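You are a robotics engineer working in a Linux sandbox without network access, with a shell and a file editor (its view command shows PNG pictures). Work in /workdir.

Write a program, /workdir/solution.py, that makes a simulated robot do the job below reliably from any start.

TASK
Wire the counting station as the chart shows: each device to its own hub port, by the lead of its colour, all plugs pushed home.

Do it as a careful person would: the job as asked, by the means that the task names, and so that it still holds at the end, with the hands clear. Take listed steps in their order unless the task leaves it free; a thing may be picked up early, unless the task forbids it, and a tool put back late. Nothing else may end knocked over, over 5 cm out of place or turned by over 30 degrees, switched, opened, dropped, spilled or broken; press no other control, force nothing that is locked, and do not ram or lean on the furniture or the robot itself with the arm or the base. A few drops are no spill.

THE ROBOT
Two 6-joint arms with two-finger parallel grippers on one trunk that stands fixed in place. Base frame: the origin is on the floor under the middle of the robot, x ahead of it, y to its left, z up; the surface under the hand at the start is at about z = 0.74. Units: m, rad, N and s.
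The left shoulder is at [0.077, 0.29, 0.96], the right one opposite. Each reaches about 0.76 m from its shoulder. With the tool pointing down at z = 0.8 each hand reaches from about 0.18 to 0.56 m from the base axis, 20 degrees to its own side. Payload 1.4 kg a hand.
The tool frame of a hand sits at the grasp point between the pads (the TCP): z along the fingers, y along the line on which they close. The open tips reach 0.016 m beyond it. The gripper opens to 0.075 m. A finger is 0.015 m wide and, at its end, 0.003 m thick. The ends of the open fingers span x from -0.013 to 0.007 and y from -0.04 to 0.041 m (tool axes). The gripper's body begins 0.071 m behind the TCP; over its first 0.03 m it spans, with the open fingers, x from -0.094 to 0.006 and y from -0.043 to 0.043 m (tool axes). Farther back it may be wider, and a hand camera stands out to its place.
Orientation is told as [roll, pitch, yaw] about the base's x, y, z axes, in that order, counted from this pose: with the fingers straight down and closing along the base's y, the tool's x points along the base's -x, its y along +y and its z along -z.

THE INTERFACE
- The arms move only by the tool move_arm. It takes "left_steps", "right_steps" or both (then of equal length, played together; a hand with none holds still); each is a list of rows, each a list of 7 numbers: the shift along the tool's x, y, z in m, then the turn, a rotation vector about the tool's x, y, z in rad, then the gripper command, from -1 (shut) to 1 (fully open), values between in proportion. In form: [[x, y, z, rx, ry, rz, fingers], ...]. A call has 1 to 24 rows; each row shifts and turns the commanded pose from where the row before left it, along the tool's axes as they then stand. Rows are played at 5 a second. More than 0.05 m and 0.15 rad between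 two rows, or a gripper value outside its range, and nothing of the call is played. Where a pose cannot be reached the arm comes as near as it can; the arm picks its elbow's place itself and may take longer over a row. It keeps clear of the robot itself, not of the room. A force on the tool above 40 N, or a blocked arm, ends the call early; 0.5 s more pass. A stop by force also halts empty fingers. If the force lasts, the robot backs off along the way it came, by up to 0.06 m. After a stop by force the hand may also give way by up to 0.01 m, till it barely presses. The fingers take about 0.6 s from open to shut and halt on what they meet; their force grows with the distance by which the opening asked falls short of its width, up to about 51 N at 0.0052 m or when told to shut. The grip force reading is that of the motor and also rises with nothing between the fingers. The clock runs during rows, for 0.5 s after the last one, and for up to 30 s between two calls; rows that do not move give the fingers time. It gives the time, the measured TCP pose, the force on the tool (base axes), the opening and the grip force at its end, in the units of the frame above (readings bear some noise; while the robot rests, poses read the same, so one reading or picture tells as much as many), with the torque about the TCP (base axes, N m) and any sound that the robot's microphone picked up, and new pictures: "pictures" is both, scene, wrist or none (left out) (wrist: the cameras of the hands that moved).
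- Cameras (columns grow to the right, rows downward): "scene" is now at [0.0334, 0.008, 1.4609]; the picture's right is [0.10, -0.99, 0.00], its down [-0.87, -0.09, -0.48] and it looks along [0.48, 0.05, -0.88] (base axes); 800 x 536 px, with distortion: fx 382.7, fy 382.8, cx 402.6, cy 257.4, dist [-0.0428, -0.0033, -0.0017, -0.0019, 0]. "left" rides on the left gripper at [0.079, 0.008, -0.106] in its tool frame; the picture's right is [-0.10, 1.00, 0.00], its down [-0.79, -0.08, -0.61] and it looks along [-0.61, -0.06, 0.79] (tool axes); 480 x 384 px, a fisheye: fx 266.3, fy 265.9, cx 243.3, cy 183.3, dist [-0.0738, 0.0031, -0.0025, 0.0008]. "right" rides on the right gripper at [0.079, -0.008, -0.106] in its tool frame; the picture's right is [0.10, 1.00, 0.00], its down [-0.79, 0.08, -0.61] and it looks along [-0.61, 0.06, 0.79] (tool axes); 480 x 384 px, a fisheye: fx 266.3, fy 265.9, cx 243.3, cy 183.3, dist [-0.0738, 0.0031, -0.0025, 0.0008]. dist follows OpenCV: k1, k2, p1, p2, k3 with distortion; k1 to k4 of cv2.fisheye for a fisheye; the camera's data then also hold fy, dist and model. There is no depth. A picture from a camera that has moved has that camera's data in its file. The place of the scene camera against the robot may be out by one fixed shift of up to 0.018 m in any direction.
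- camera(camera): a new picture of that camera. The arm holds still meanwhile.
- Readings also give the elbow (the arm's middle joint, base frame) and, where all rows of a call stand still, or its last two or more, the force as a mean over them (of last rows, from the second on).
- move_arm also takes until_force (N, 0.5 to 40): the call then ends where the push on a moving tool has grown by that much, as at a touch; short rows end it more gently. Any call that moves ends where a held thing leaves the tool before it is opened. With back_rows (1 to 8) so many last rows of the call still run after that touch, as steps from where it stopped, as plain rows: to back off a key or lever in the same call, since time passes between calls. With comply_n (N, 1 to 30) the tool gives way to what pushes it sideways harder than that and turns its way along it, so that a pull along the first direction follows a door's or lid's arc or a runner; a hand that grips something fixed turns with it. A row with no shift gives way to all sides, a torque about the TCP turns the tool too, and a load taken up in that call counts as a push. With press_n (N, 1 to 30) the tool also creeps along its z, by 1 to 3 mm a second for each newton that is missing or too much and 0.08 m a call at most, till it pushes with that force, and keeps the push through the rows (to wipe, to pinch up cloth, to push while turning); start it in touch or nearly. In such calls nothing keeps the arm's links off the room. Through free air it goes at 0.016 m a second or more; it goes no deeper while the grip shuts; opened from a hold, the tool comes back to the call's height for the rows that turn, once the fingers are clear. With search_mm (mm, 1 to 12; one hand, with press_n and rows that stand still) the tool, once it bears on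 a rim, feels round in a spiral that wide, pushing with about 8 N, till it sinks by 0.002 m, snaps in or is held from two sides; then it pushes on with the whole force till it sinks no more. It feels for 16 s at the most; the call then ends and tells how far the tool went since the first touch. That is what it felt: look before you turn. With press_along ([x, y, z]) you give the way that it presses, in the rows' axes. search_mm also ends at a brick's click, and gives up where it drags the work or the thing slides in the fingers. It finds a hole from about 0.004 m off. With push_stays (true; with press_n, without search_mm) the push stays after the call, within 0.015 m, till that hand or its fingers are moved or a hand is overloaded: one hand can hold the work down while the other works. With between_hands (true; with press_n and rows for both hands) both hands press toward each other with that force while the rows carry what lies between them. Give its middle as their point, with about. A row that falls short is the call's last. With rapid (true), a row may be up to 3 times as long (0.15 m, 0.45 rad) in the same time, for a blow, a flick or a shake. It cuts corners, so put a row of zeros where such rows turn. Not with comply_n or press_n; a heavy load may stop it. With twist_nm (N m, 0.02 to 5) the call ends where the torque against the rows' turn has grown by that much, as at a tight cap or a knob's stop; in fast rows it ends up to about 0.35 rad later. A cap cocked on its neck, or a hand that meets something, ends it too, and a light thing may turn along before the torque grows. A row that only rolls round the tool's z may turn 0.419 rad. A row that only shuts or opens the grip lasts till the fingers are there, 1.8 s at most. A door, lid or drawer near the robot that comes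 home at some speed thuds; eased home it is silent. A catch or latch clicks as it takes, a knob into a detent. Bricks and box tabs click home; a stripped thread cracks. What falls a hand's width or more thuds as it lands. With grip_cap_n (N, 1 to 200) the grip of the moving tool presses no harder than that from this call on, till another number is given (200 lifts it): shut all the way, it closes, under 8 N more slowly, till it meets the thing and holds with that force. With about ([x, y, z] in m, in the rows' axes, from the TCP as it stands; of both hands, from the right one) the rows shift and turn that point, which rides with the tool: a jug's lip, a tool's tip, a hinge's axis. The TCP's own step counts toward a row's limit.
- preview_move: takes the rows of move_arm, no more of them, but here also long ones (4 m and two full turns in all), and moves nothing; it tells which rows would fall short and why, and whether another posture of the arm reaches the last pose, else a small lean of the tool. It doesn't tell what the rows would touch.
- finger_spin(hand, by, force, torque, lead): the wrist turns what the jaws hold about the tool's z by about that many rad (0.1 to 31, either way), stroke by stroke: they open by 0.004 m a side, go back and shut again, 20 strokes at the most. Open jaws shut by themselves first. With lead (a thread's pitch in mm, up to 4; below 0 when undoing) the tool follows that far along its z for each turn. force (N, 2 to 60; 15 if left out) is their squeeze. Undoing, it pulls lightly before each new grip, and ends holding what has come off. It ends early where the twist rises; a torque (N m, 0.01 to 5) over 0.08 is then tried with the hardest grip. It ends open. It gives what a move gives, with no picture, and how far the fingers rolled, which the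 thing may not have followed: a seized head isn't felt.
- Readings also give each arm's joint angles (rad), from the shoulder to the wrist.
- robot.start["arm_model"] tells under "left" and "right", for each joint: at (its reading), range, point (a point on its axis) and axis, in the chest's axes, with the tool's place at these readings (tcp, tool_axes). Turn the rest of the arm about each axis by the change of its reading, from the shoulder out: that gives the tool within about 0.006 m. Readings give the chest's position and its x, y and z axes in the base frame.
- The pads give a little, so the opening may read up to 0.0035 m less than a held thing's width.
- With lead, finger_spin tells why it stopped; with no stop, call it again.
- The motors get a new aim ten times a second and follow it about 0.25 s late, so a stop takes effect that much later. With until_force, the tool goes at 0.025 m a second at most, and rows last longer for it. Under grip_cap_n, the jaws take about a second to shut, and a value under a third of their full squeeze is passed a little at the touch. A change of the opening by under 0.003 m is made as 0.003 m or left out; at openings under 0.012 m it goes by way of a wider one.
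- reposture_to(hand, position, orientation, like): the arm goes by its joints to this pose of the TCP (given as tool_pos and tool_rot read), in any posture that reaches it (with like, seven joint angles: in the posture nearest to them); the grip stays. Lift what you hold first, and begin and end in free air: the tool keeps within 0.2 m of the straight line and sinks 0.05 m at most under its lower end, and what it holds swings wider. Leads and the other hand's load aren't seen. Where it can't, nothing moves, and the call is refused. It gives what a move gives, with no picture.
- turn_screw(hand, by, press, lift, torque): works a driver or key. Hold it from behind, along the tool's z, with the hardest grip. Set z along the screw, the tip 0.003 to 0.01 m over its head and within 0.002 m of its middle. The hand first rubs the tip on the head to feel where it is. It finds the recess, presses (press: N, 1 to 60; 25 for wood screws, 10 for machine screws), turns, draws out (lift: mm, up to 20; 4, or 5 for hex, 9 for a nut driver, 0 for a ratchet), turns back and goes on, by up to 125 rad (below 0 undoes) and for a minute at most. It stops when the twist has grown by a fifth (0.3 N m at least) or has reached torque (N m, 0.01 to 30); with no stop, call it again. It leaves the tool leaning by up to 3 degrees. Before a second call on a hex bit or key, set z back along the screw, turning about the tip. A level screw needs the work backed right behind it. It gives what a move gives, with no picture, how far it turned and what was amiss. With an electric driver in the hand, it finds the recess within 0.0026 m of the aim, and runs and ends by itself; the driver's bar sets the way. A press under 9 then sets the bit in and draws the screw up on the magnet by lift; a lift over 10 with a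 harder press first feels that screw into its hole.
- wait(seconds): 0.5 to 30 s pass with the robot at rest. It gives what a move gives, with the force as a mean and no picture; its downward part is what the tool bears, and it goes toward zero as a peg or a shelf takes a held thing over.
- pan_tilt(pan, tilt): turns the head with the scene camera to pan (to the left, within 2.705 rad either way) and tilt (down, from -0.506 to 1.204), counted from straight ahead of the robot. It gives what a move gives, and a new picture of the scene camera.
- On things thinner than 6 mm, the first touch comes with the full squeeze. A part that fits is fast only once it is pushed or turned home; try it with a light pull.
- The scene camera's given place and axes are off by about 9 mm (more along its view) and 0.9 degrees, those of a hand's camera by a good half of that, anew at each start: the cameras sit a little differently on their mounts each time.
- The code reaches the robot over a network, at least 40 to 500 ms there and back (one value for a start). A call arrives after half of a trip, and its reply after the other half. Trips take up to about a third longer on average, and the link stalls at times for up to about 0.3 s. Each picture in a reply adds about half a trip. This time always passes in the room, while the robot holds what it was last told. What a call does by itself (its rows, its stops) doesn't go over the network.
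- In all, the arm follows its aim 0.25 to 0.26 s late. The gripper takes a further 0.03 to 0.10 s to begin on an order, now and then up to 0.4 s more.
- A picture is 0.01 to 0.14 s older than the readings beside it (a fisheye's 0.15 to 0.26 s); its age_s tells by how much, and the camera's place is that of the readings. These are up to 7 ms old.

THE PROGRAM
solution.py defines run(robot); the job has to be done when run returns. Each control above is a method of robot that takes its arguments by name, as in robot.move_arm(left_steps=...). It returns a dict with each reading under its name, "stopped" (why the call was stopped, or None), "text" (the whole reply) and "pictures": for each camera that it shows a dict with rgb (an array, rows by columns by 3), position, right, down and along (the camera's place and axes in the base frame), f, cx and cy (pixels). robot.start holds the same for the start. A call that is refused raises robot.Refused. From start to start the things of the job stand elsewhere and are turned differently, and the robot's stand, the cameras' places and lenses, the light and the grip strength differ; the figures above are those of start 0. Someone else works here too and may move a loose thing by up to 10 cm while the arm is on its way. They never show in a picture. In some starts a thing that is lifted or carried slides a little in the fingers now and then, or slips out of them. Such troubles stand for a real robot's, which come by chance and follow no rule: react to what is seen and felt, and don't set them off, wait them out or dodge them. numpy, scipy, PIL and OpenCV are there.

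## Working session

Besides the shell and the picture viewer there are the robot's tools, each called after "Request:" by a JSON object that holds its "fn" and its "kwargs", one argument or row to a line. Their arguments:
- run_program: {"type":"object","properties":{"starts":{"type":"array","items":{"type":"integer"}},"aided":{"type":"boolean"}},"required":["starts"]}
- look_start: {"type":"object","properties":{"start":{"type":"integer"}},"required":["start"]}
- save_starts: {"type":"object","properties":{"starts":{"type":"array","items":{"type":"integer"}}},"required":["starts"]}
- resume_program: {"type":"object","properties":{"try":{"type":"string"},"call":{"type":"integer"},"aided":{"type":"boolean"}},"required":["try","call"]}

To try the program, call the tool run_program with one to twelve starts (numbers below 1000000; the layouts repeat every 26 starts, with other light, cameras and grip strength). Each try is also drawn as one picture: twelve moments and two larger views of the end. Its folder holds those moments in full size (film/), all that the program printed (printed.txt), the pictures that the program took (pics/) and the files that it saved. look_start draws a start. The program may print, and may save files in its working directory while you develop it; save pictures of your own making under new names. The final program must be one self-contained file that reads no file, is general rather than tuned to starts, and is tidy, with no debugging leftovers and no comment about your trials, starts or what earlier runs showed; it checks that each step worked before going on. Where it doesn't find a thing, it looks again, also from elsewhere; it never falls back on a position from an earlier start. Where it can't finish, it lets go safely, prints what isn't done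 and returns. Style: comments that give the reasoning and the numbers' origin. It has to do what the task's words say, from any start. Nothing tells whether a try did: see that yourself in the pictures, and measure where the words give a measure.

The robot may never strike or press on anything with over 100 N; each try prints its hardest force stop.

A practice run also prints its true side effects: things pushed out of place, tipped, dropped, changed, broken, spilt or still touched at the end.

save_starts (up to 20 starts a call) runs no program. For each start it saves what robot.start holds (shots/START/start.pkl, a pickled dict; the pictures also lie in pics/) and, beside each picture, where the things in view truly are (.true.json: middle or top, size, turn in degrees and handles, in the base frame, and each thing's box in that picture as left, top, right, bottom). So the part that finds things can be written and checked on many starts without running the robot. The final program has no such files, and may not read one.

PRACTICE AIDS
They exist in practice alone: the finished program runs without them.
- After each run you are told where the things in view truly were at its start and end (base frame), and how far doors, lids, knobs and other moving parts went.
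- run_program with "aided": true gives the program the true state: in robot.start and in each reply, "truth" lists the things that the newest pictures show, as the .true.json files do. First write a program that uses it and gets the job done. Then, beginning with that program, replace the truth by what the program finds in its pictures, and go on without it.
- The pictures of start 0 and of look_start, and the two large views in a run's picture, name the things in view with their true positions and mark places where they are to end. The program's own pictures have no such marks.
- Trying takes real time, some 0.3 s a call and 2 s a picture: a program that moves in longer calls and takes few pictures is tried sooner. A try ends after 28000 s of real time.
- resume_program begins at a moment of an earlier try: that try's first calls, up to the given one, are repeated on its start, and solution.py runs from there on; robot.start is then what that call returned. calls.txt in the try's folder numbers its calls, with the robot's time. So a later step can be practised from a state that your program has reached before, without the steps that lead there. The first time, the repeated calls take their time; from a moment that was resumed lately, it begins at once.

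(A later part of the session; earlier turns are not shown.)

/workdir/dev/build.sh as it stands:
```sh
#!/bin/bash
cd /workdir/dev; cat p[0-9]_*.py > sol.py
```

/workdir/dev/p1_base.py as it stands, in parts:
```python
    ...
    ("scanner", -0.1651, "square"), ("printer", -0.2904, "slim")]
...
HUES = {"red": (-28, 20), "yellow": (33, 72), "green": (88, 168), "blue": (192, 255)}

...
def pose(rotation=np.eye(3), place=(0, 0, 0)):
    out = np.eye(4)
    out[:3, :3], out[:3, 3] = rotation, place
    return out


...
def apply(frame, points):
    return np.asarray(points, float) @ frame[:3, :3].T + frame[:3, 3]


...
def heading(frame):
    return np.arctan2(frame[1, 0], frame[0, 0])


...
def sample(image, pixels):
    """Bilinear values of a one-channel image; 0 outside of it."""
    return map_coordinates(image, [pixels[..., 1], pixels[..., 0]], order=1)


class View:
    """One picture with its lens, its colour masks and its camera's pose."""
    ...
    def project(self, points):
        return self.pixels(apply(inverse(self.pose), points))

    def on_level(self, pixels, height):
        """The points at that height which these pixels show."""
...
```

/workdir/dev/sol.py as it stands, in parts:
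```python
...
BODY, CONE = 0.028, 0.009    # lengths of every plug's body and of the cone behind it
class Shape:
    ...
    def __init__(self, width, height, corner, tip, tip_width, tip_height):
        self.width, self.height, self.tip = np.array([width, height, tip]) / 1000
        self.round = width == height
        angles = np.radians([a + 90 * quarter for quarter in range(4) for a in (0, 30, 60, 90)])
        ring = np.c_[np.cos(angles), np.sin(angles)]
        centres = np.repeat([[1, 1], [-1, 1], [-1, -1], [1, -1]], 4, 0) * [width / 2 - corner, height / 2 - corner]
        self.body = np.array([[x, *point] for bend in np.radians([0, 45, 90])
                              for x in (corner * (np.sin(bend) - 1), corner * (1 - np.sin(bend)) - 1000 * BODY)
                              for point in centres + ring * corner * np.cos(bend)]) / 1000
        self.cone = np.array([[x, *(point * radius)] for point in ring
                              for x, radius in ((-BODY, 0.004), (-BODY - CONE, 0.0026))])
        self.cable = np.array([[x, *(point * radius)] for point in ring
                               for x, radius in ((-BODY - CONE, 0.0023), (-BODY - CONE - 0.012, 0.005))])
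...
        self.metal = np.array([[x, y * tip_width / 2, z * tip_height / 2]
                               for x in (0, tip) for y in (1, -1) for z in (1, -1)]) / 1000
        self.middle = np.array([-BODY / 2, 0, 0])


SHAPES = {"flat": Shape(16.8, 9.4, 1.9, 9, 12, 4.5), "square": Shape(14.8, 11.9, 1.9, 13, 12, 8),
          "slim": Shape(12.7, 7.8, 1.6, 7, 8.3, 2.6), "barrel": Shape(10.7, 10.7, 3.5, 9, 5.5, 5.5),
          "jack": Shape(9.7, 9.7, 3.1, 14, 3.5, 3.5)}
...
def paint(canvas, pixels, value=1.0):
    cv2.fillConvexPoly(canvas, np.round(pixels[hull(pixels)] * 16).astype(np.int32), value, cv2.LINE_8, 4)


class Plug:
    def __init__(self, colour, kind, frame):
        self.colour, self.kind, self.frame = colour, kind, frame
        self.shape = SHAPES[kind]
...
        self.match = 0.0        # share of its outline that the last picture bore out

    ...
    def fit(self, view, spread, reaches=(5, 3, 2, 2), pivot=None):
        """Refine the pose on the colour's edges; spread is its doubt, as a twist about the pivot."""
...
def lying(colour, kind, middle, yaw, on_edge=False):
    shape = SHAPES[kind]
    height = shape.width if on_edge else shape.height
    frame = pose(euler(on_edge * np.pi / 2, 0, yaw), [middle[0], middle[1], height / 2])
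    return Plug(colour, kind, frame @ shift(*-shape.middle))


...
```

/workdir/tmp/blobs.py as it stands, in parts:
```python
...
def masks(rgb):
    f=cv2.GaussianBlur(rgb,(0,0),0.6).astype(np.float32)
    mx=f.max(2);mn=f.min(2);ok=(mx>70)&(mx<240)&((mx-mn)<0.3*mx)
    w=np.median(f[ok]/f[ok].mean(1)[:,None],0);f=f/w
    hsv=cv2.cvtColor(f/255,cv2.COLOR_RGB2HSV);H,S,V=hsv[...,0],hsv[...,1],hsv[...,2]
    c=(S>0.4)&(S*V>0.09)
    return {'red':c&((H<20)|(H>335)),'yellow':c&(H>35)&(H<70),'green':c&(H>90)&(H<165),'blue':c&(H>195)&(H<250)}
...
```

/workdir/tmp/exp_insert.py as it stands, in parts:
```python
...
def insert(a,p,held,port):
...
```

View /workdir/tmp/a.png

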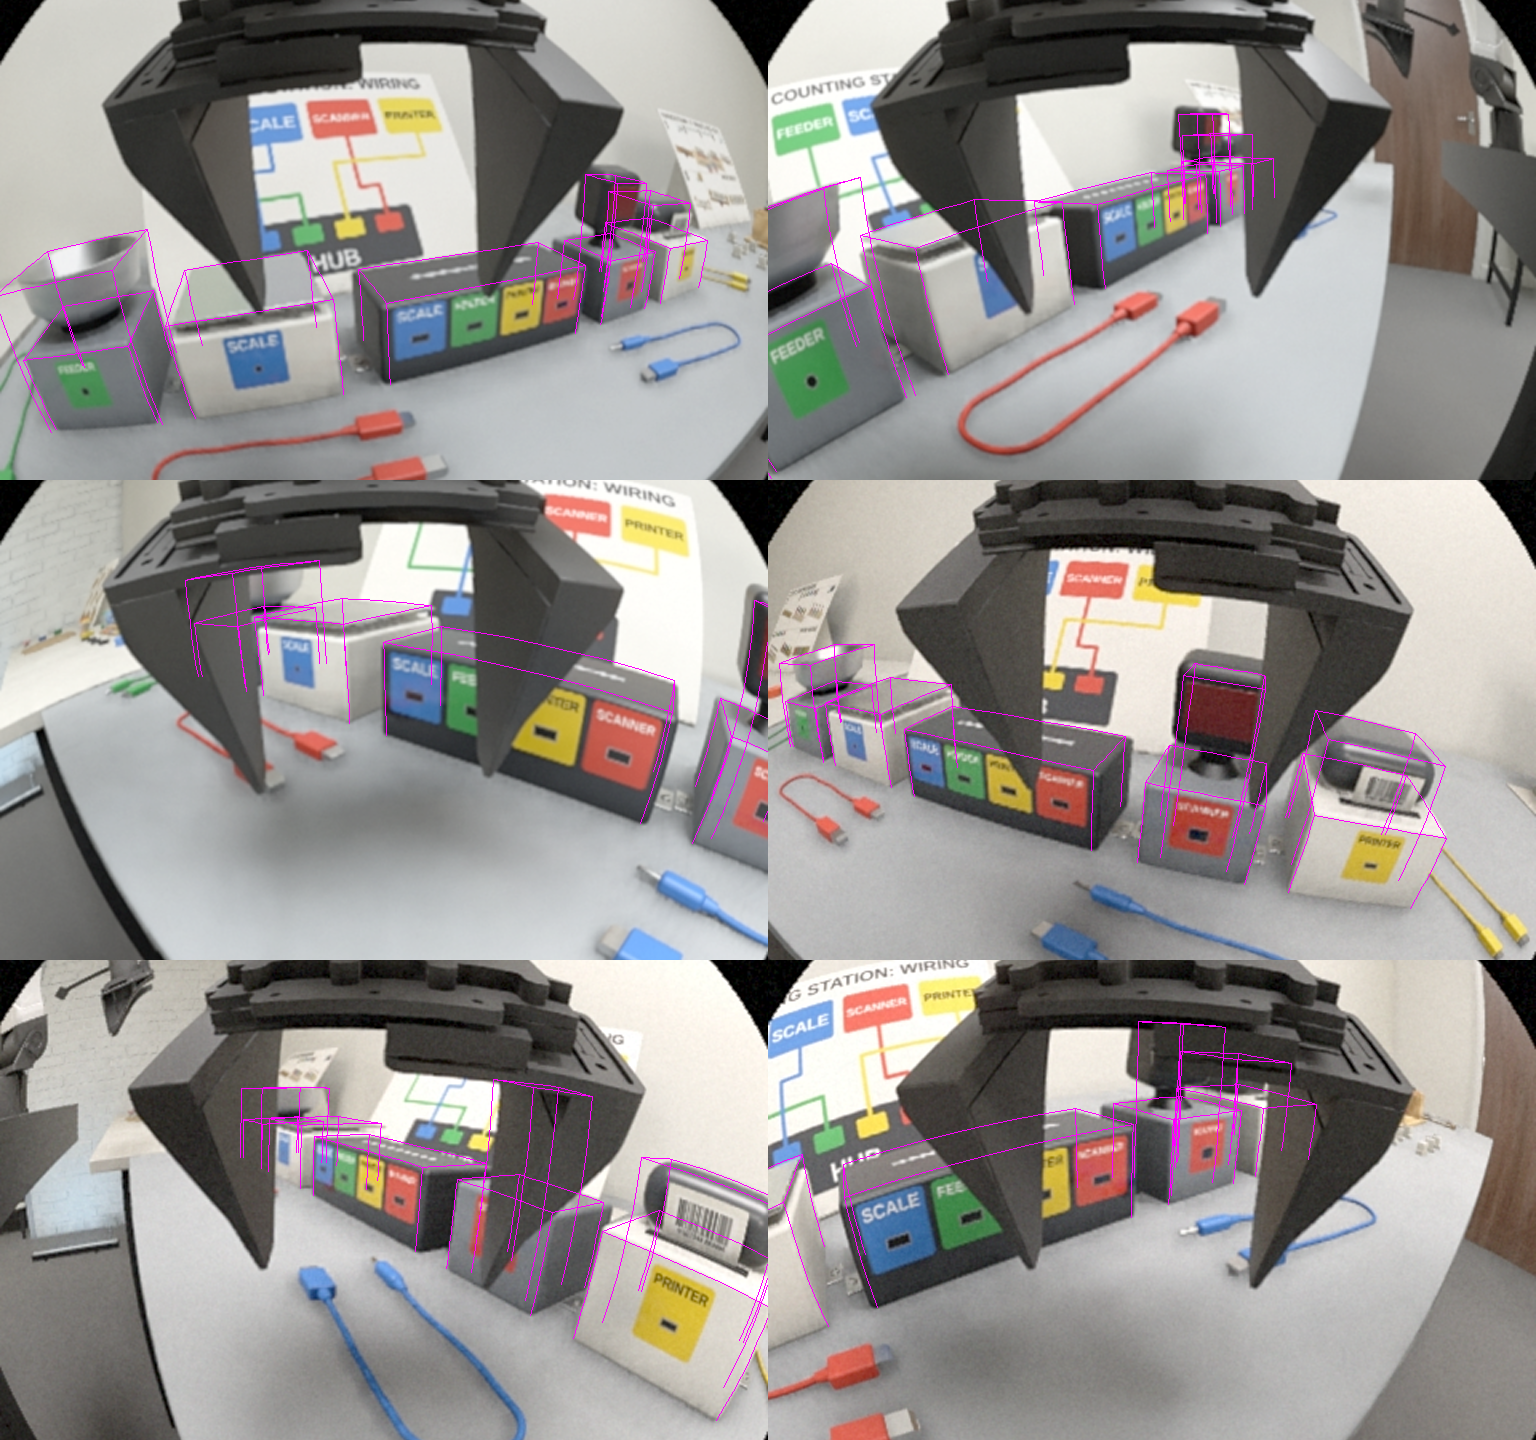

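```bash
cd /workdir; python3 - <<'EOF'
s=open('dev/p1_base.py').read()
s=s.replace('''HUES = {''','''DEVICES = np.array([    # boxes as x from, x to, y from, y to, height
    (0, 0.10, 0.270, 0.364, 0.066), (-0.003, 0.105, 0.262, 0.372, 0.118),       # feeder and its bowl
    (0, 0.11, 0.125, 0.236, 0.075), (0, 0.07, -0.090, 0.090, 0.066),            # scale, hub
    (0, 0.07, -0.204, -0.126, 0.066), (0.012, 0.068, -0.190, -0.140, 0.142),    # scanner and its head
    (0, 0.11, -0.341, -0.240, 0.066), (0.030, 0.11, -0.340, -0.240, 0.105)])    # printer and its roll
HUES = {''')
open('dev/p1_base.py','w').write(s)
EOF
cat >> dev/p3_plug.py <<'EOF'


def device_mask(view):
    """The pixels that show devices: their labels have the plugs' colours."""
    canvas = np.zeros(view.value.shape, np.float32)
    for x0, x1, y0, y1, height in DEVICES:
        cuts = np.linspace(y0, y1, 7)       # in slices, since a fisheye bends long edges
        for a, b in zip(cuts, cuts[1:]):
            paint(canvas, view.project([[x, y, z] for x in (x0, x1) for y in (a, b) for z in (0.008, height)]))
    return canvas


def search(view, colour, kinds, hidden, area):
    """The plugs of a colour that lie in an area (x from, x to, y from, y to), the clearest first."""
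    signed = (2 * view.masks[colour] - 1) * (1 - hidden)
    # Seen from above in 2 mm cells, a plug is a spot that is thicker than the 4 mm cable.
    grid = np.stack(np.meshgrid(np.arange(area[0], area[1], 0.002), np.arange(area[2], area[3], 0.002), [0.005]), -1)
    grid = grid[:, :, 0]
    thickness = cv2.GaussianBlur(sample(np.maximum(signed, 0), view.project(grid)), (0, 0), 2.2)
    found = []
    for _ in range(6):
        peak = np.unravel_index(thickness.argmax(), thickness.shape)
        if thickness[peak] < 0.5:
            break
        thickness[np.linalg.norm(grid - grid[peak], axis=2) < 0.016] = 0
        found += match_at(view, signed, colour, kinds, grid[peak])
    found.sort(key=lambda plug: -plug.score)
    plugs = []
    for plug in found:
        same = [other for other in plugs if np.linalg.norm(other.middle - plug.middle) < 0.013]
        if same:
            same[0].rivals.append(plug)
        elif plug.fill > 0.5:
            plugs.append(plug)
    return plugs


def match_at(view, signed, colour, kinds, spot):
    """For each kind and way of lying, the plug near the spot whose silhouette covers the most colour."""
    centre = view.project(spot)
    scale = np.linalg.norm(view.project(spot + 0.001 * view.pose[:3, 0]) - centre)      # px for a mm
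    zoom, half, slack = 1.5 / scale, 68, 15     # work at 1.5 px for a mm
    patch = cv2.warpAffine(signed, np.array([[zoom, 0, half + slack - zoom * centre[0]],
                                             [0, zoom, half + slack - zoom * centre[1]]]), (2 * (half + slack) + 1,) * 2)

    def trial(kind, on_edge, middle, yaw):
        plug = lying(colour, kind, middle, yaw, on_edge)
        origin = view.project(plug.middle)
        canvas = np.zeros((2 * half + 1,) * 2, np.float32)
        # The cone and the first of the cable tell the back from the front.
        for part, weight in ((plug.shape.stub, 0.6), (plug.shape.cone, 1), (plug.shape.body, 1)):
            paint(canvas, (view.project(apply(plug.frame, part)) - origin) * zoom + half, weight)
        _, covered, _, at = cv2.minMaxLoc(cv2.matchTemplate(patch, canvas, cv2.TM_CCORR))
        middle = view.on_level(centre + (np.array(at) - slack) / zoom, plug.middle[2])[0]
        return covered, covered / canvas.sum(), middle, yaw

    plugs = []
    for kind in kinds:
        for on_edge in (False, True)[:2 - SHAPES[kind].round]:
            rough = max((trial(kind, on_edge, spot, yaw) for yaw in np.radians(np.arange(0, 360, 15))),
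                        key=lambda result: result[0])
            for back in (0, np.pi):
                covered, fill, middle, yaw = max((trial(kind, on_edge, rough[2], rough[3] + back + change)
                                                  for change in (-0.12, 0, 0.12)), key=lambda result: result[0])
                plug = lying(colour, kind, middle, yaw, on_edge).fit(view, LYING_SPREAD, (3, 2, 2))
                # Standing on edge is the rarer way to lie, so it has to be clearly better.
                plug.fill, plug.score = fill, covered / 1.5 ** 2 * (0.6 + 0.4 * plug.match) * (1 - 0.06 * on_edge)
                plugs.append(plug)
    return plugs


LYING_SPREAD = [0.004, 0.004, 0.001, 0.01, 0.01, 0.1]
EOF
python3 - <<'EOF'
s=open('/workdir/dev/p3_plug.py').read()
s=s.replace('''        self.metal = np.array''','''        self.stub = np.array([[x, *(point * 0.0018)] for point in ring for x in (-BODY - CONE, -BODY - CONE - 0.014)])
        self.metal = np.array''')
s=s.replace('''        self.match = 0.0        # share''','''        self.fill = self.score = 0.0    # share and area (mm2) of its silhouette that showed its colour
        self.rivals = []        # other readings of the same spot in that picture
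        self.match = 0.0        # share''')
open('/workdir/dev/p3_plug.py','w').write(s)
EOF
dev/build.sh; cat > tmp/det.py <<'EOF'
import sys,pickle,time,json; sys.path.insert(0,'/workdir/dev')
from sol import *
np.set_printoptions(linewidth=200,suppress=True)
K={'red':['flat','square'],'blue':['flat','jack'],'green':['flat','barrel'],'yellow':['flat','slim']}
def desc(p): return '%s%s(%4.0f,%4.0f,%4.0f) s%.0f f%.2f m%.2f'%(p.kind,'^' if p.on_edge else '',*(p.middle[:2]*1000),np.degrees(heading(p.frame)),p.score,p.fill,p.match)
for run in ('008_start1','008_start2','009_start3'):
    REC,k=pickle.load(open('runs/%s/rec.pkl'%run,'rb'))
    r=[r for r in REC if r['kind']=='scene'][0];v=View(r['pic']);v.pose=r['pose'];h=device_mask(v)
    print(run)
    for c in K:
        t=time.time();P=search(v,c,K[c],h,(-0.26,0.14,-0.62,0.62))
        for p in P: print('  ',c,desc(p),' | ',' | '.join(desc(q) for q in p.rivals[:2]))
        print('   t %.2f'%(time.time()-t))
REC,k=pickle.load(open('runs/005_start3/rec.pkl','rb'))
for r in REC:
    if 'name' in r:
        v=View(r['pic']);v.pose=r['pose'];c=r['name'].split()[0];x,y=r['c'][:2];h=device_mask(v)
        t=time.time();P=search(v,c,K[c],h,(x-.07,x+.07,y-.07,y+.07));print(r['name'],'%.2f'%(time.time()-t))
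        for p in P: print('  ',c,desc(p),' | ',' | '.join(desc(q) for q in p.rivals[:2]))
EOF
python3 tmp/det.py
```

```text
008_start1
   red flat(-118, 108,-125) s467 f0.78 m0.97  |  square(-119, 108,-125) s444 f0.82 m0.86 | flat(-118, 109,-125) s422 f0.70 m0.95
   red square(-157, 136,-125) s435 f0.78 m0.94  |  square(-157, 136,-125) s432 f0.77 m0.94 | flat(-157, 136,-125) s380 f0.70 m0.73
   t 0.84
   blue flat(-162, -53,  95) s445 f0.76 m0.81  |  flat^(-164, -53,  97) s325 f0.89 m0.45 | flat(-161, -53,  94) s323 f0.56 m0.79
   blue jack(-114, -49,  93) s289 f0.73 m0.84  |  jack(-113, -52,  92) s221 f0.57 m0.79 | jack(-113, -57, -85) s198 f0.56 m0.62
   t 0.62
   green flat( -77, 436, 160) s344 f0.51 m0.96  |  flat^( -79, 434, 158) s296 f0.58 m0.63 | flat( -76, 436, -18) s267 f0.43 m0.77
   t 0.60
   yellow flat( -91,-460,-176) s602 f0.88 m0.81  |  flat^( -91,-457,-173) s523 f0.91 m0.74 | flat( -90,-460,-175) s485 f0.71 m0.79
   yellow slim( -92,-412,-175) s467 f0.89 m0.79  |  slim^( -93,-411,-173) s429 f0.93 m0.80 | slim( -90,-412,-175) s399 f0.79 m0.68
   t 0.81
008_start2
   red flat(-112,  70,-125) s488 f0.82 m0.97  |  square(-112,  71,-123) s456 f0.83 m0.84 | flat(-112,  70,-124) s453 f0.76 m0.93
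   red square(-152,  98,-124) s437 f0.77 m0.97  |  flat(-151,  98,-124) s386 f0.71 m0.73 | square(-151,  98,-124) s363 f0.63 m0.98
   t 1.00
   blue flat(-153, -26, 119) s486 f0.83 m0.88  |  flat(-153, -26, 120) s447 f0.76 m0.89 | flat^(-155, -27, 120) s335 f0.91 m0.53
   blue jack(-110,  -4, 118) s298 f0.78 m0.85  |  jack(-108,  -7, 116) s275 f0.72 m0.83 | jack(-107,  -9, -60) s202 f0.55 m0.71
   t 0.59
   green flat( -78, 308, 169) s387 f0.60 m0.93  |  flat^( -79, 306, 172) s307 f0.71 m0.54 | barrel( -77, 305, 175) s277 f0.78 m0.45
   green barrel( -69, 356, 169) s242 f0.53 m0.89  |  barrel( -65, 355,  -7) s168 f0.40 m0.70 | flat^( -70, 354, 172) s118 f0.25 m0.61
   t 0.58
   yellow flat(-107,-450,-146) s636 f0.93 m0.89  |  flat(-107,-450,-146) s583 f0.84 m0.91 | flat^(-108,-448,-143) s552 f0.96 m0.80
   yellow slim(-132,-410,-147) s485 f0.91 m0.83  |  slim(-132,-410,-147) s479 f0.91 m0.81 | slim^(-133,-409,-143) s432 f0.94 m0.78
   t 0.96
009_start3
   red flat( -45, 113, -94) s504 f0.81 m0.95  |  square( -46, 113, -93) s495 f0.83 m0.90 | flat( -45, 113, -93) s481 f0.78 m0.96
   red square( -93, 117, -93) s476 f0.78 m0.97  |  flat( -93, 117, -93) s457 f0.74 m0.91 | square^( -93, 117, -90) s415 f0.84 m0.78
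   t 0.98
   blue flat( -95,-114,  79) s486 f0.80 m0.87  |  flat^( -96,-114,  75) s395 f0.89 m0.67 | flat( -95,-114,-100) s322 f0.58 m0.67
   blue jack( -48,-123,  77) s293 f0.77 m0.73  |  jack( -49,-126,  76) s248 f0.63 m0.81 | jack( -49,-129,-104) s202 f0.57 m0.58
   t 0.61
   green flat( -73, 398,-166) s335 f0.52 m0.97  |  flat( -73, 398,  15) s258 f0.44 m0.79 | barrel( -72, 400,-174) s257 f0.72 m0.46
   t 0.46
   yellow flat( -26,-463,-158) s593 f0.86 m0.89  |  flat^( -28,-461,-157) s511 f0.89 m0.73 | flat( -27,-463,-158) s479 f0.70 m0.89
   yellow slim( -42,-419,-158) s464 f0.88 m0.81  |  slim^( -43,-418,-157) s444 f0.91 m0.90 | flat^( -45,-417,-157) s361 f0.71 m0.55
   t 1.04
red square plug 1.25
   red flat( -46, 113, -94) s553 f0.95 m0.96  |  square( -46, 113, -94) s552 f0.91 m0.95 | square^( -47, 113, -90) s500 f0.89 m0.89
   red square( -94, 117, -94) s542 f0.89 m0.95  |  flat( -93, 117, -94) s531 f0.89 m0.91 | square^( -95, 117, -91) s448 f0.91 m0.66
red square plug 1.22
   red flat( -47, 109, -94) s519 f0.84 m0.97  |  square( -48, 109, -93) s486 f0.79 m0.88 | flat( -47, 109, -94) s477 f0.84 m0.97
   red square( -95, 112, -94) s421 f0.74 m0.96  |  flat( -93, 117, -94) s400 f0.75 m0.79 | square( -95, 112, -94) s362 f0.73 m0.95
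red square plug 1.22
   red flat( -44, 113, -95) s514 f0.80 m0.91  |  flat( -44, 113, -95) s442 f0.79 m0.91 | square( -43, 113, -95) s430 f0.70 m0.67
   red square( -92, 117, -95) s483 f0.84 m0.91  |  square( -92, 117,  85) s424 f0.80 m0.94 | square( -92, 117, -95) s393 f0.81 m0.91
   red flat^( -49, 124, -97) s258 f0.54 m0.32  |  flat^( -48, 125,  83) s223 f0.49 m0.40 | flat^( -48, 126,  83) s206 f0.54 m0.41
   red flat^( -94, 133,  82) s240 f0.80 m0.38  |  flat^( -94, 132,  83) s187 f0.75 m0.35
red square plug 1.22
   red square( -94, 117, -94) s528 f0.91 m0.88  |  square^( -92, 117, -90) s453 f0.79 m0.78 | flat( -95, 117, -94) s451 f0.96 m0.62
   red flat( -45, 113, -94) s452 f0.81 m0.94  |  flat( -45, 113, -94) s401 f0.80 m0.94 | square( -44, 113, -91) s333 f0.63 m0.55
   red flat^( -80, 115, -52) s329 f0.67 m0.10  |  square^( -78, 116, -52) s308 f0.64 m0.12 | flat^( -67, 115,-112) s307 f0.57 m0.32
   red square^( -61, 115, -97) s266 f0.54 m0.32  |  square( -58, 124, 130) s197 f0.46 m0.32 | square^( -65, 115,  97) s193 f0.39 m0.33
green barrel plug 0.46
   green flat( -74, 396,-165) s264 f0.50 m0.66  |  barrel( -74, 400,-170) s252 f0.78 m0.40 | flat( -74, 396,-165) s244 f0.50 m0.64
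   green barrel( -86, 443,-166) s233 f0.68 m0.81  |  flat^( -82, 443,-165) s186 f0.52 m0.79 | barrel( -78, 444,   7) s110 f0.37 m0.36
green barrel plug 0.60
   green flat( -75, 390,-167) s475 f0.71 m0.93  |  flat( -75, 390,-167) s378 f0.69 m0.93 | flat( -73, 390,  14) s287 f0.48 m0.52
   green barrel( -87, 436,-167) s275 f0.63 m0.92  |  barrel( -87, 436,-167) s261 f0.66 m0.92 | barrel( -82, 437,  16) s149 f0.42 m0.42
green barrel plug 0.74
   green barrel( -78, 400,-148) s166 f0.57 m0.26  |  flat( -74, 398,-165) s155 f0.46 m0.86 | barrel( -78, 400,-150) s146 f0.56 m0.25
red flat plug 1.24
   red flat( -46, 113, -94) s545 f0.92 m0.96  |  square( -46, 113, -94) s540 f0.89 m0.95 | square^( -47, 113, -90) s490 f0.87 m0.90
   red square( -93, 117, -94) s533 f0.88 m0.95  |  flat( -92, 117, -94) s520 f0.87 m0.89 | square^( -97, 116, -97) s467 f0.90 m0.80
   red flat^(-100, 115, -97) s329 f0.75 m0.55  |  
red flat plug 1.22
   red flat( -46, 113, -94) s503 f0.83 m0.97  |  square( -47, 112, -94) s471 f0.78 m0.87 | flat( -46, 113, -94) s459 f0.83 m0.97
   red square( -93, 117, -94) s403 f0.73 m0.91  |  square( -94, 116, -94) s365 f0.71 m0.97 | flat( -92, 122, -94) s363 f0.69 m0.73
red flat plug 1.23
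   red flat( -45, 112, -94) s532 f0.85 m0.93  |  flat( -45, 112, -94) s460 f0.84 m0.93 | square( -45, 113, -96) s448 f0.72 m0.67
   red square( -92, 116, -94) s436 f0.80 m0.89  |  square( -92, 116,  86) s384 f0.77 m0.91 | square( -92, 116, -94) s357 f0.80 m0.89
   red square^( -93, 128, -96) s286 f0.78 m0.60  |  square^( -93, 129,  84) s261 f0.79 m0.62 | square^( -93, 127, -96) s228 f0.76 m0.59
red flat plug 1.25
   red square( -94, 117, -94) s529 f0.90 m0.90  |  square^( -91, 117, -90) s451 f0.77 m0.81 | flat( -96, 117, -95) s445 f0.95 m0.60
   red flat( -45, 113, -94) s477 f0.83 m0.94  |  flat( -45, 113, -94) s413 f0.82 m0.94 | square( -44, 113, -91) s358 f0.66 m0.56
   red flat^( -79, 114, -52) s311 f0.63 m0.11  |  square^( -69, 113, -38) s310 f0.66 m0.25 | flat^( -75, 113, 142) s252 f0.61 m0.14
   red square^( -61, 115, -97) s256 f0.51 m0.33  |  flat^( -65, 117,  97) s193 f0.37 m0.26 | square^( -63, 116,  97) s183 f0.37 m0.29
blue jack plug 0.79
   blue flat( -95,-113,  80) s520 f0.86 m0.95  |  flat( -95,-113,-100) s364 f0.66 m0.80 | flat^( -99,-113,  82) s340 f0.88 m0.34
   blue jack( -48,-122,  80) s332 f0.81 m0.93  |  jack( -50,-128, -97) s190 f0.59 m0.44 | jack( -50,-129, -96) s185 f0.56 m0.41
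   blue flat^(-101,-116, -98) s223 f0.65 m0.18  |  
blue jack plug 0.93
   blue flat( -95,-114,  79) s485 f0.79 m0.96  |  flat( -95,-114,  79) s425 f0.80 m0.96 | flat( -95,-114,  79) s375 f0.81 m0.96
   blue jack( -48,-122,  80) s320 f0.80 m0.95  |  jack( -48,-122,  80) s299 f0.72 m0.95 | jack( -49,-128, -99) s178 f0.51 m0.46
blue jack plug 0.95
   blue flat( -96,-113,  80) s469 f0.91 m0.92  |  flat( -96,-113,-100) s388 f0.84 m0.89 | flat( -96,-113,  80) s382 f0.88 m0.91
   blue jack( -48,-122,  80) s284 f0.73 m0.93  |  jack( -48,-122,  80) s234 f0.73 m0.93 | jack( -49,-123,-100) s216 f0.66 m0.89
blue jack plug 0.98
   blue flat( -94,-113,  80) s438 f0.83 m0.91  |  flat( -94,-113,-100) s297 f0.62 m0.77 | jack( -99,-112,  89) s286 f0.92 m0.40
   blue jack( -48,-122,  81) s303 f0.74 m0.93  |  jack( -48,-122,  80) s216 f0.55 m0.82 | jack( -52,-129,-112) s169 f0.56 m0.44
yellow slim plug 1.07
   yellow slim( -42,-420,-159) s382 f0.89 m0.92  |  slim( -42,-420,-159) s357 f0.91 m0.91 | flat^( -44,-418,-157) s308 f0.79 m0.67
   yellow slim^( -14,-456,-165) s157 f0.54 m0.38  |  slim^( -18,-457,-165) s146 f0.52 m0.40 | slim^( -21,-458,-165) s133 f0.50 m0.46
yellow slim plug 1.24
   yellow slim( -41,-419,-158) s434 f0.94 m0.83  |  slim^( -43,-418,-157) s407 f0.89 m0.81 | slim( -41,-419,-158) s364 f0.71 m0.78
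   yellow slim( -27,-464, 156) s192 f0.62 m0.26  |  slim^( -27,-463, 173) s188 f0.51 m0.44 | flat( -26,-465, 142) s184 f0.48 m0.24
yellow slim plug 1.04
   yellow flat( -26,-463,-160) s578 f0.74 m0.96  |  flat( -26,-463,-160) s421 f0.71 m0.97 | slim( -20,-459,-168) s374 f0.86 m0.26
   yellow slim( -43,-419,-160) s446 f0.93 m0.86  |  slim^( -44,-420,-165) s363 f0.78 m0.70 | slim( -43,-419,-160) s352 f0.90 m0.86
yellow slim plug 1.18
   yellow slim( -43,-420,-159) s205 f0.65 m0.91  |  slim( -43,-420,-159) s173 f0.64 m0.89 | slim^( -48,-418,-158) s156 f0.59 m0.64
blue flat plug 0.60
   blue flat( -95,-113,  80) s532 f0.88 m0.96  |  flat( -95,-113,-100) s369 f0.66 m0.80 | flat^( -98,-113,  83) s346 f0.90 m0.36
   blue jack( -48,-122,  80) s307 f0.75 m0.91  |  jack( -50,-128,-105) s187 f0.56 m0.42 | jack( -50,-128, -99) s186 f0.56 m0.46
blue flat plug 0.59
   blue flat( -95,-114,  79) s469 f0.79 m0.95  |  flat( -95,-114,  79) s410 f0.79 m0.95 | flat( -95,-114,-100) s324 f0.57 m0.71
   blue jack( -48,-123,  80) s301 f0.75 m0.91  |  jack( -48,-123,  80) s287 f0.76 m0.91 | jack( -49,-126, -99) s157 f0.45 m0.50
blue flat plug 0.74
   blue flat( -96,-113,  79) s420 f0.87 m0.95  |  flat( -96,-113,-100) s350 f0.80 m0.93 | flat( -96,-113,  79) s338 f0.83 m0.95
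   blue jack( -48,-122,  80) s298 f0.75 m0.92  |  jack( -48,-122,  80) s242 f0.78 m0.92 | jack( -48,-122,-101) s229 f0.68 m0.88
   blue flat^( -97,-126,-113) s229 f0.72 m0.35  |  flat^( -97,-126,  67) s190 f0.52 m0.39 | flat^( -95,-126,  75) s190 f0.67 m0.41
blue flat plug 0.86
   blue flat( -94,-113,  80) s430 f0.81 m0.92  |  flat( -94,-113,-101) s286 f0.59 m0.78 | jack( -99,-112,  89) s282 f0.92 m0.40
   blue jack( -48,-122,  80) s295 f0.73 m0.91  |  jack( -48,-124,  79) s181 f0.50 m0.62 | jack( -52,-129,-114) s173 f0.55 m0.49
```

```bash
cd /workdir; cat > tmp/sat.py <<'EOF'
import sys,pickle,json; sys.path.insert(0,'/workdir/dev')
from sol import *
for n in range(13):
    s=pickle.load(open('shots/%d/start.pkl'%n,'rb'));out=''
    for cam in ('scene',):
        v=View(s['pictures'][cam]);T=json.load(open('shots/%d/pics/000_%s.true.json'%(n,cam)))['things']
        h,sa,va=cv2.split(cv2.cvtColor(cv2.GaussianBlur(v.rgb,(0,0),0.6)/255,cv2.COLOR_RGB2HSV))
        for c in HUES:
            t=[t for t in T if t['name']==c+' flat plug' and 'box' in t]
            if not t: out+=' '*26;continue
            l,tp,r,b=t[0]['box'];S=sa[tp:b+1,l:r+1].ravel();H=h[tp:b+1,l:r+1].ravel();V=va[tp:b+1,l:r+1].ravel();i=np.argsort(-S*V)[:25]
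            out+='%6s h%3.0f s%.2f v%.2f   '%(c,np.median(H[i]),np.median(S[i]),np.median(V[i]))
        tab=sample(sa,v.project(np.array([[x,y,.74] for x in np.linspace(.3,.42,9) for y in np.linspace(-.5,.5,40)])))
        out+='table s %.2f %.2f'%(np.median(tab),np.percentile(tab,80))
    print(n,out)
EOF
python3 tmp/sat.py
```

```text
0    red h  5 s0.72 v0.76   yellow h 52 s0.66 v1.00    green h127 s0.56 v0.53     blue h218 s0.64 v0.80   table s 0.03 0.04
1    red h  6 s0.69 v0.77   yellow h 55 s0.74 v0.93    green h126 s0.56 v0.52     blue h219 s0.62 v0.79   table s 0.04 0.05
2    red h  5 s0.70 v0.74   yellow h 51 s0.77 v0.90    green h126 s0.58 v0.44     blue h219 s0.63 v0.71   table s 0.03 0.04
3    red h  5 s0.71 v0.75   yellow h 49 s0.82 v0.84    green h128 s0.58 v0.47     blue h218 s0.62 v0.83   table s 0.04 0.05
4    red h  6 s0.69 v0.79   yellow h 54 s0.71 v0.97    green h125 s0.57 v0.52     blue h220 s0.48 v0.61   table s 0.04 0.04
5    red h  5 s0.70 v0.75   yellow h 49 s0.73 v0.94    green h128 s0.55 v0.48     blue h219 s0.62 v0.76   table s 0.05 0.06
6    red h  6 s0.71 v0.71   yellow h 50 s0.77 v0.93    green h127 s0.58 v0.49     blue h218 s0.67 v0.64   table s 0.05 0.06
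7    red h  7 s0.76 v0.68   yellow h 52 s0.67 v0.92    green h126 s0.54 v0.56     blue h219 s0.63 v0.69   table s 0.03 0.04
8    red h  6 s0.71 v0.80   yellow h 50 s0.75 v0.89    green h127 s0.56 v0.50     blue h218 s0.63 v0.80   table s 0.03 0.05
9    red h  6 s0.71 v0.67   yellow h 50 s0.80 v0.82    green h128 s0.58 v0.47     blue h219 s0.66 v0.66   table s 0.06 0.07
10    red h  6 s0.76 v0.55   yellow h 50 s0.82 v0.83    green h126 s0.57 v0.44     blue h218 s0.65 v0.56   table s 0.04 0.04
11    red h  6 s0.71 v0.78   yellow h 51 s0.71 v0.97    green h128 s0.57 v0.53     blue h218 s0.66 v0.71   table s 0.04 0.05
12    red h  5 s0.71 v0.67   yellow h 49 s0.78 v0.90    green h129 s0.58 v0.45     blue h218 s0.65 v0.68   table s 0.04 0.06
```

```bash
cd /workdir; ls; ls dev tmp runs; wc -l dev/*.py; cat dev/build.sh
```

```text
dev
pics
runs
shots
solution.py
start0
tmp
dev:
__pycache__
build.sh
harness.py
lib0.py
p1_base.py
p2_arm.py
p3_plug.py
sol.py

runs:
002_start1
003_start0
004_start0
004_start3
005_start3
006_start1
007_start1
008_start1
008_start2
009_start3
010_start2
010_start3
011_start3
012_start3
013_start3

tmp:
a.png
b.png
ba.py
blobs.py
boxes.py
crop.py
det.py
dims.py
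dims2.py
exp_insert.py
gfit.py
kfit.py
kp.py
lag.py
lag2.py
m.png
ortho.py
prev.py
reach.py
sat.py
sheet.py
t1.py
   57 dev/harness.py
   74 dev/lib0.py
  288 dev/p1_base.py
  270 dev/p2_arm.py
  192 dev/p3_plug.py
  750 dev/sol.py
 1631 total
#!/bin/bash
cd /workdir/dev; cat p[0-9]_*.py > sol.py
```

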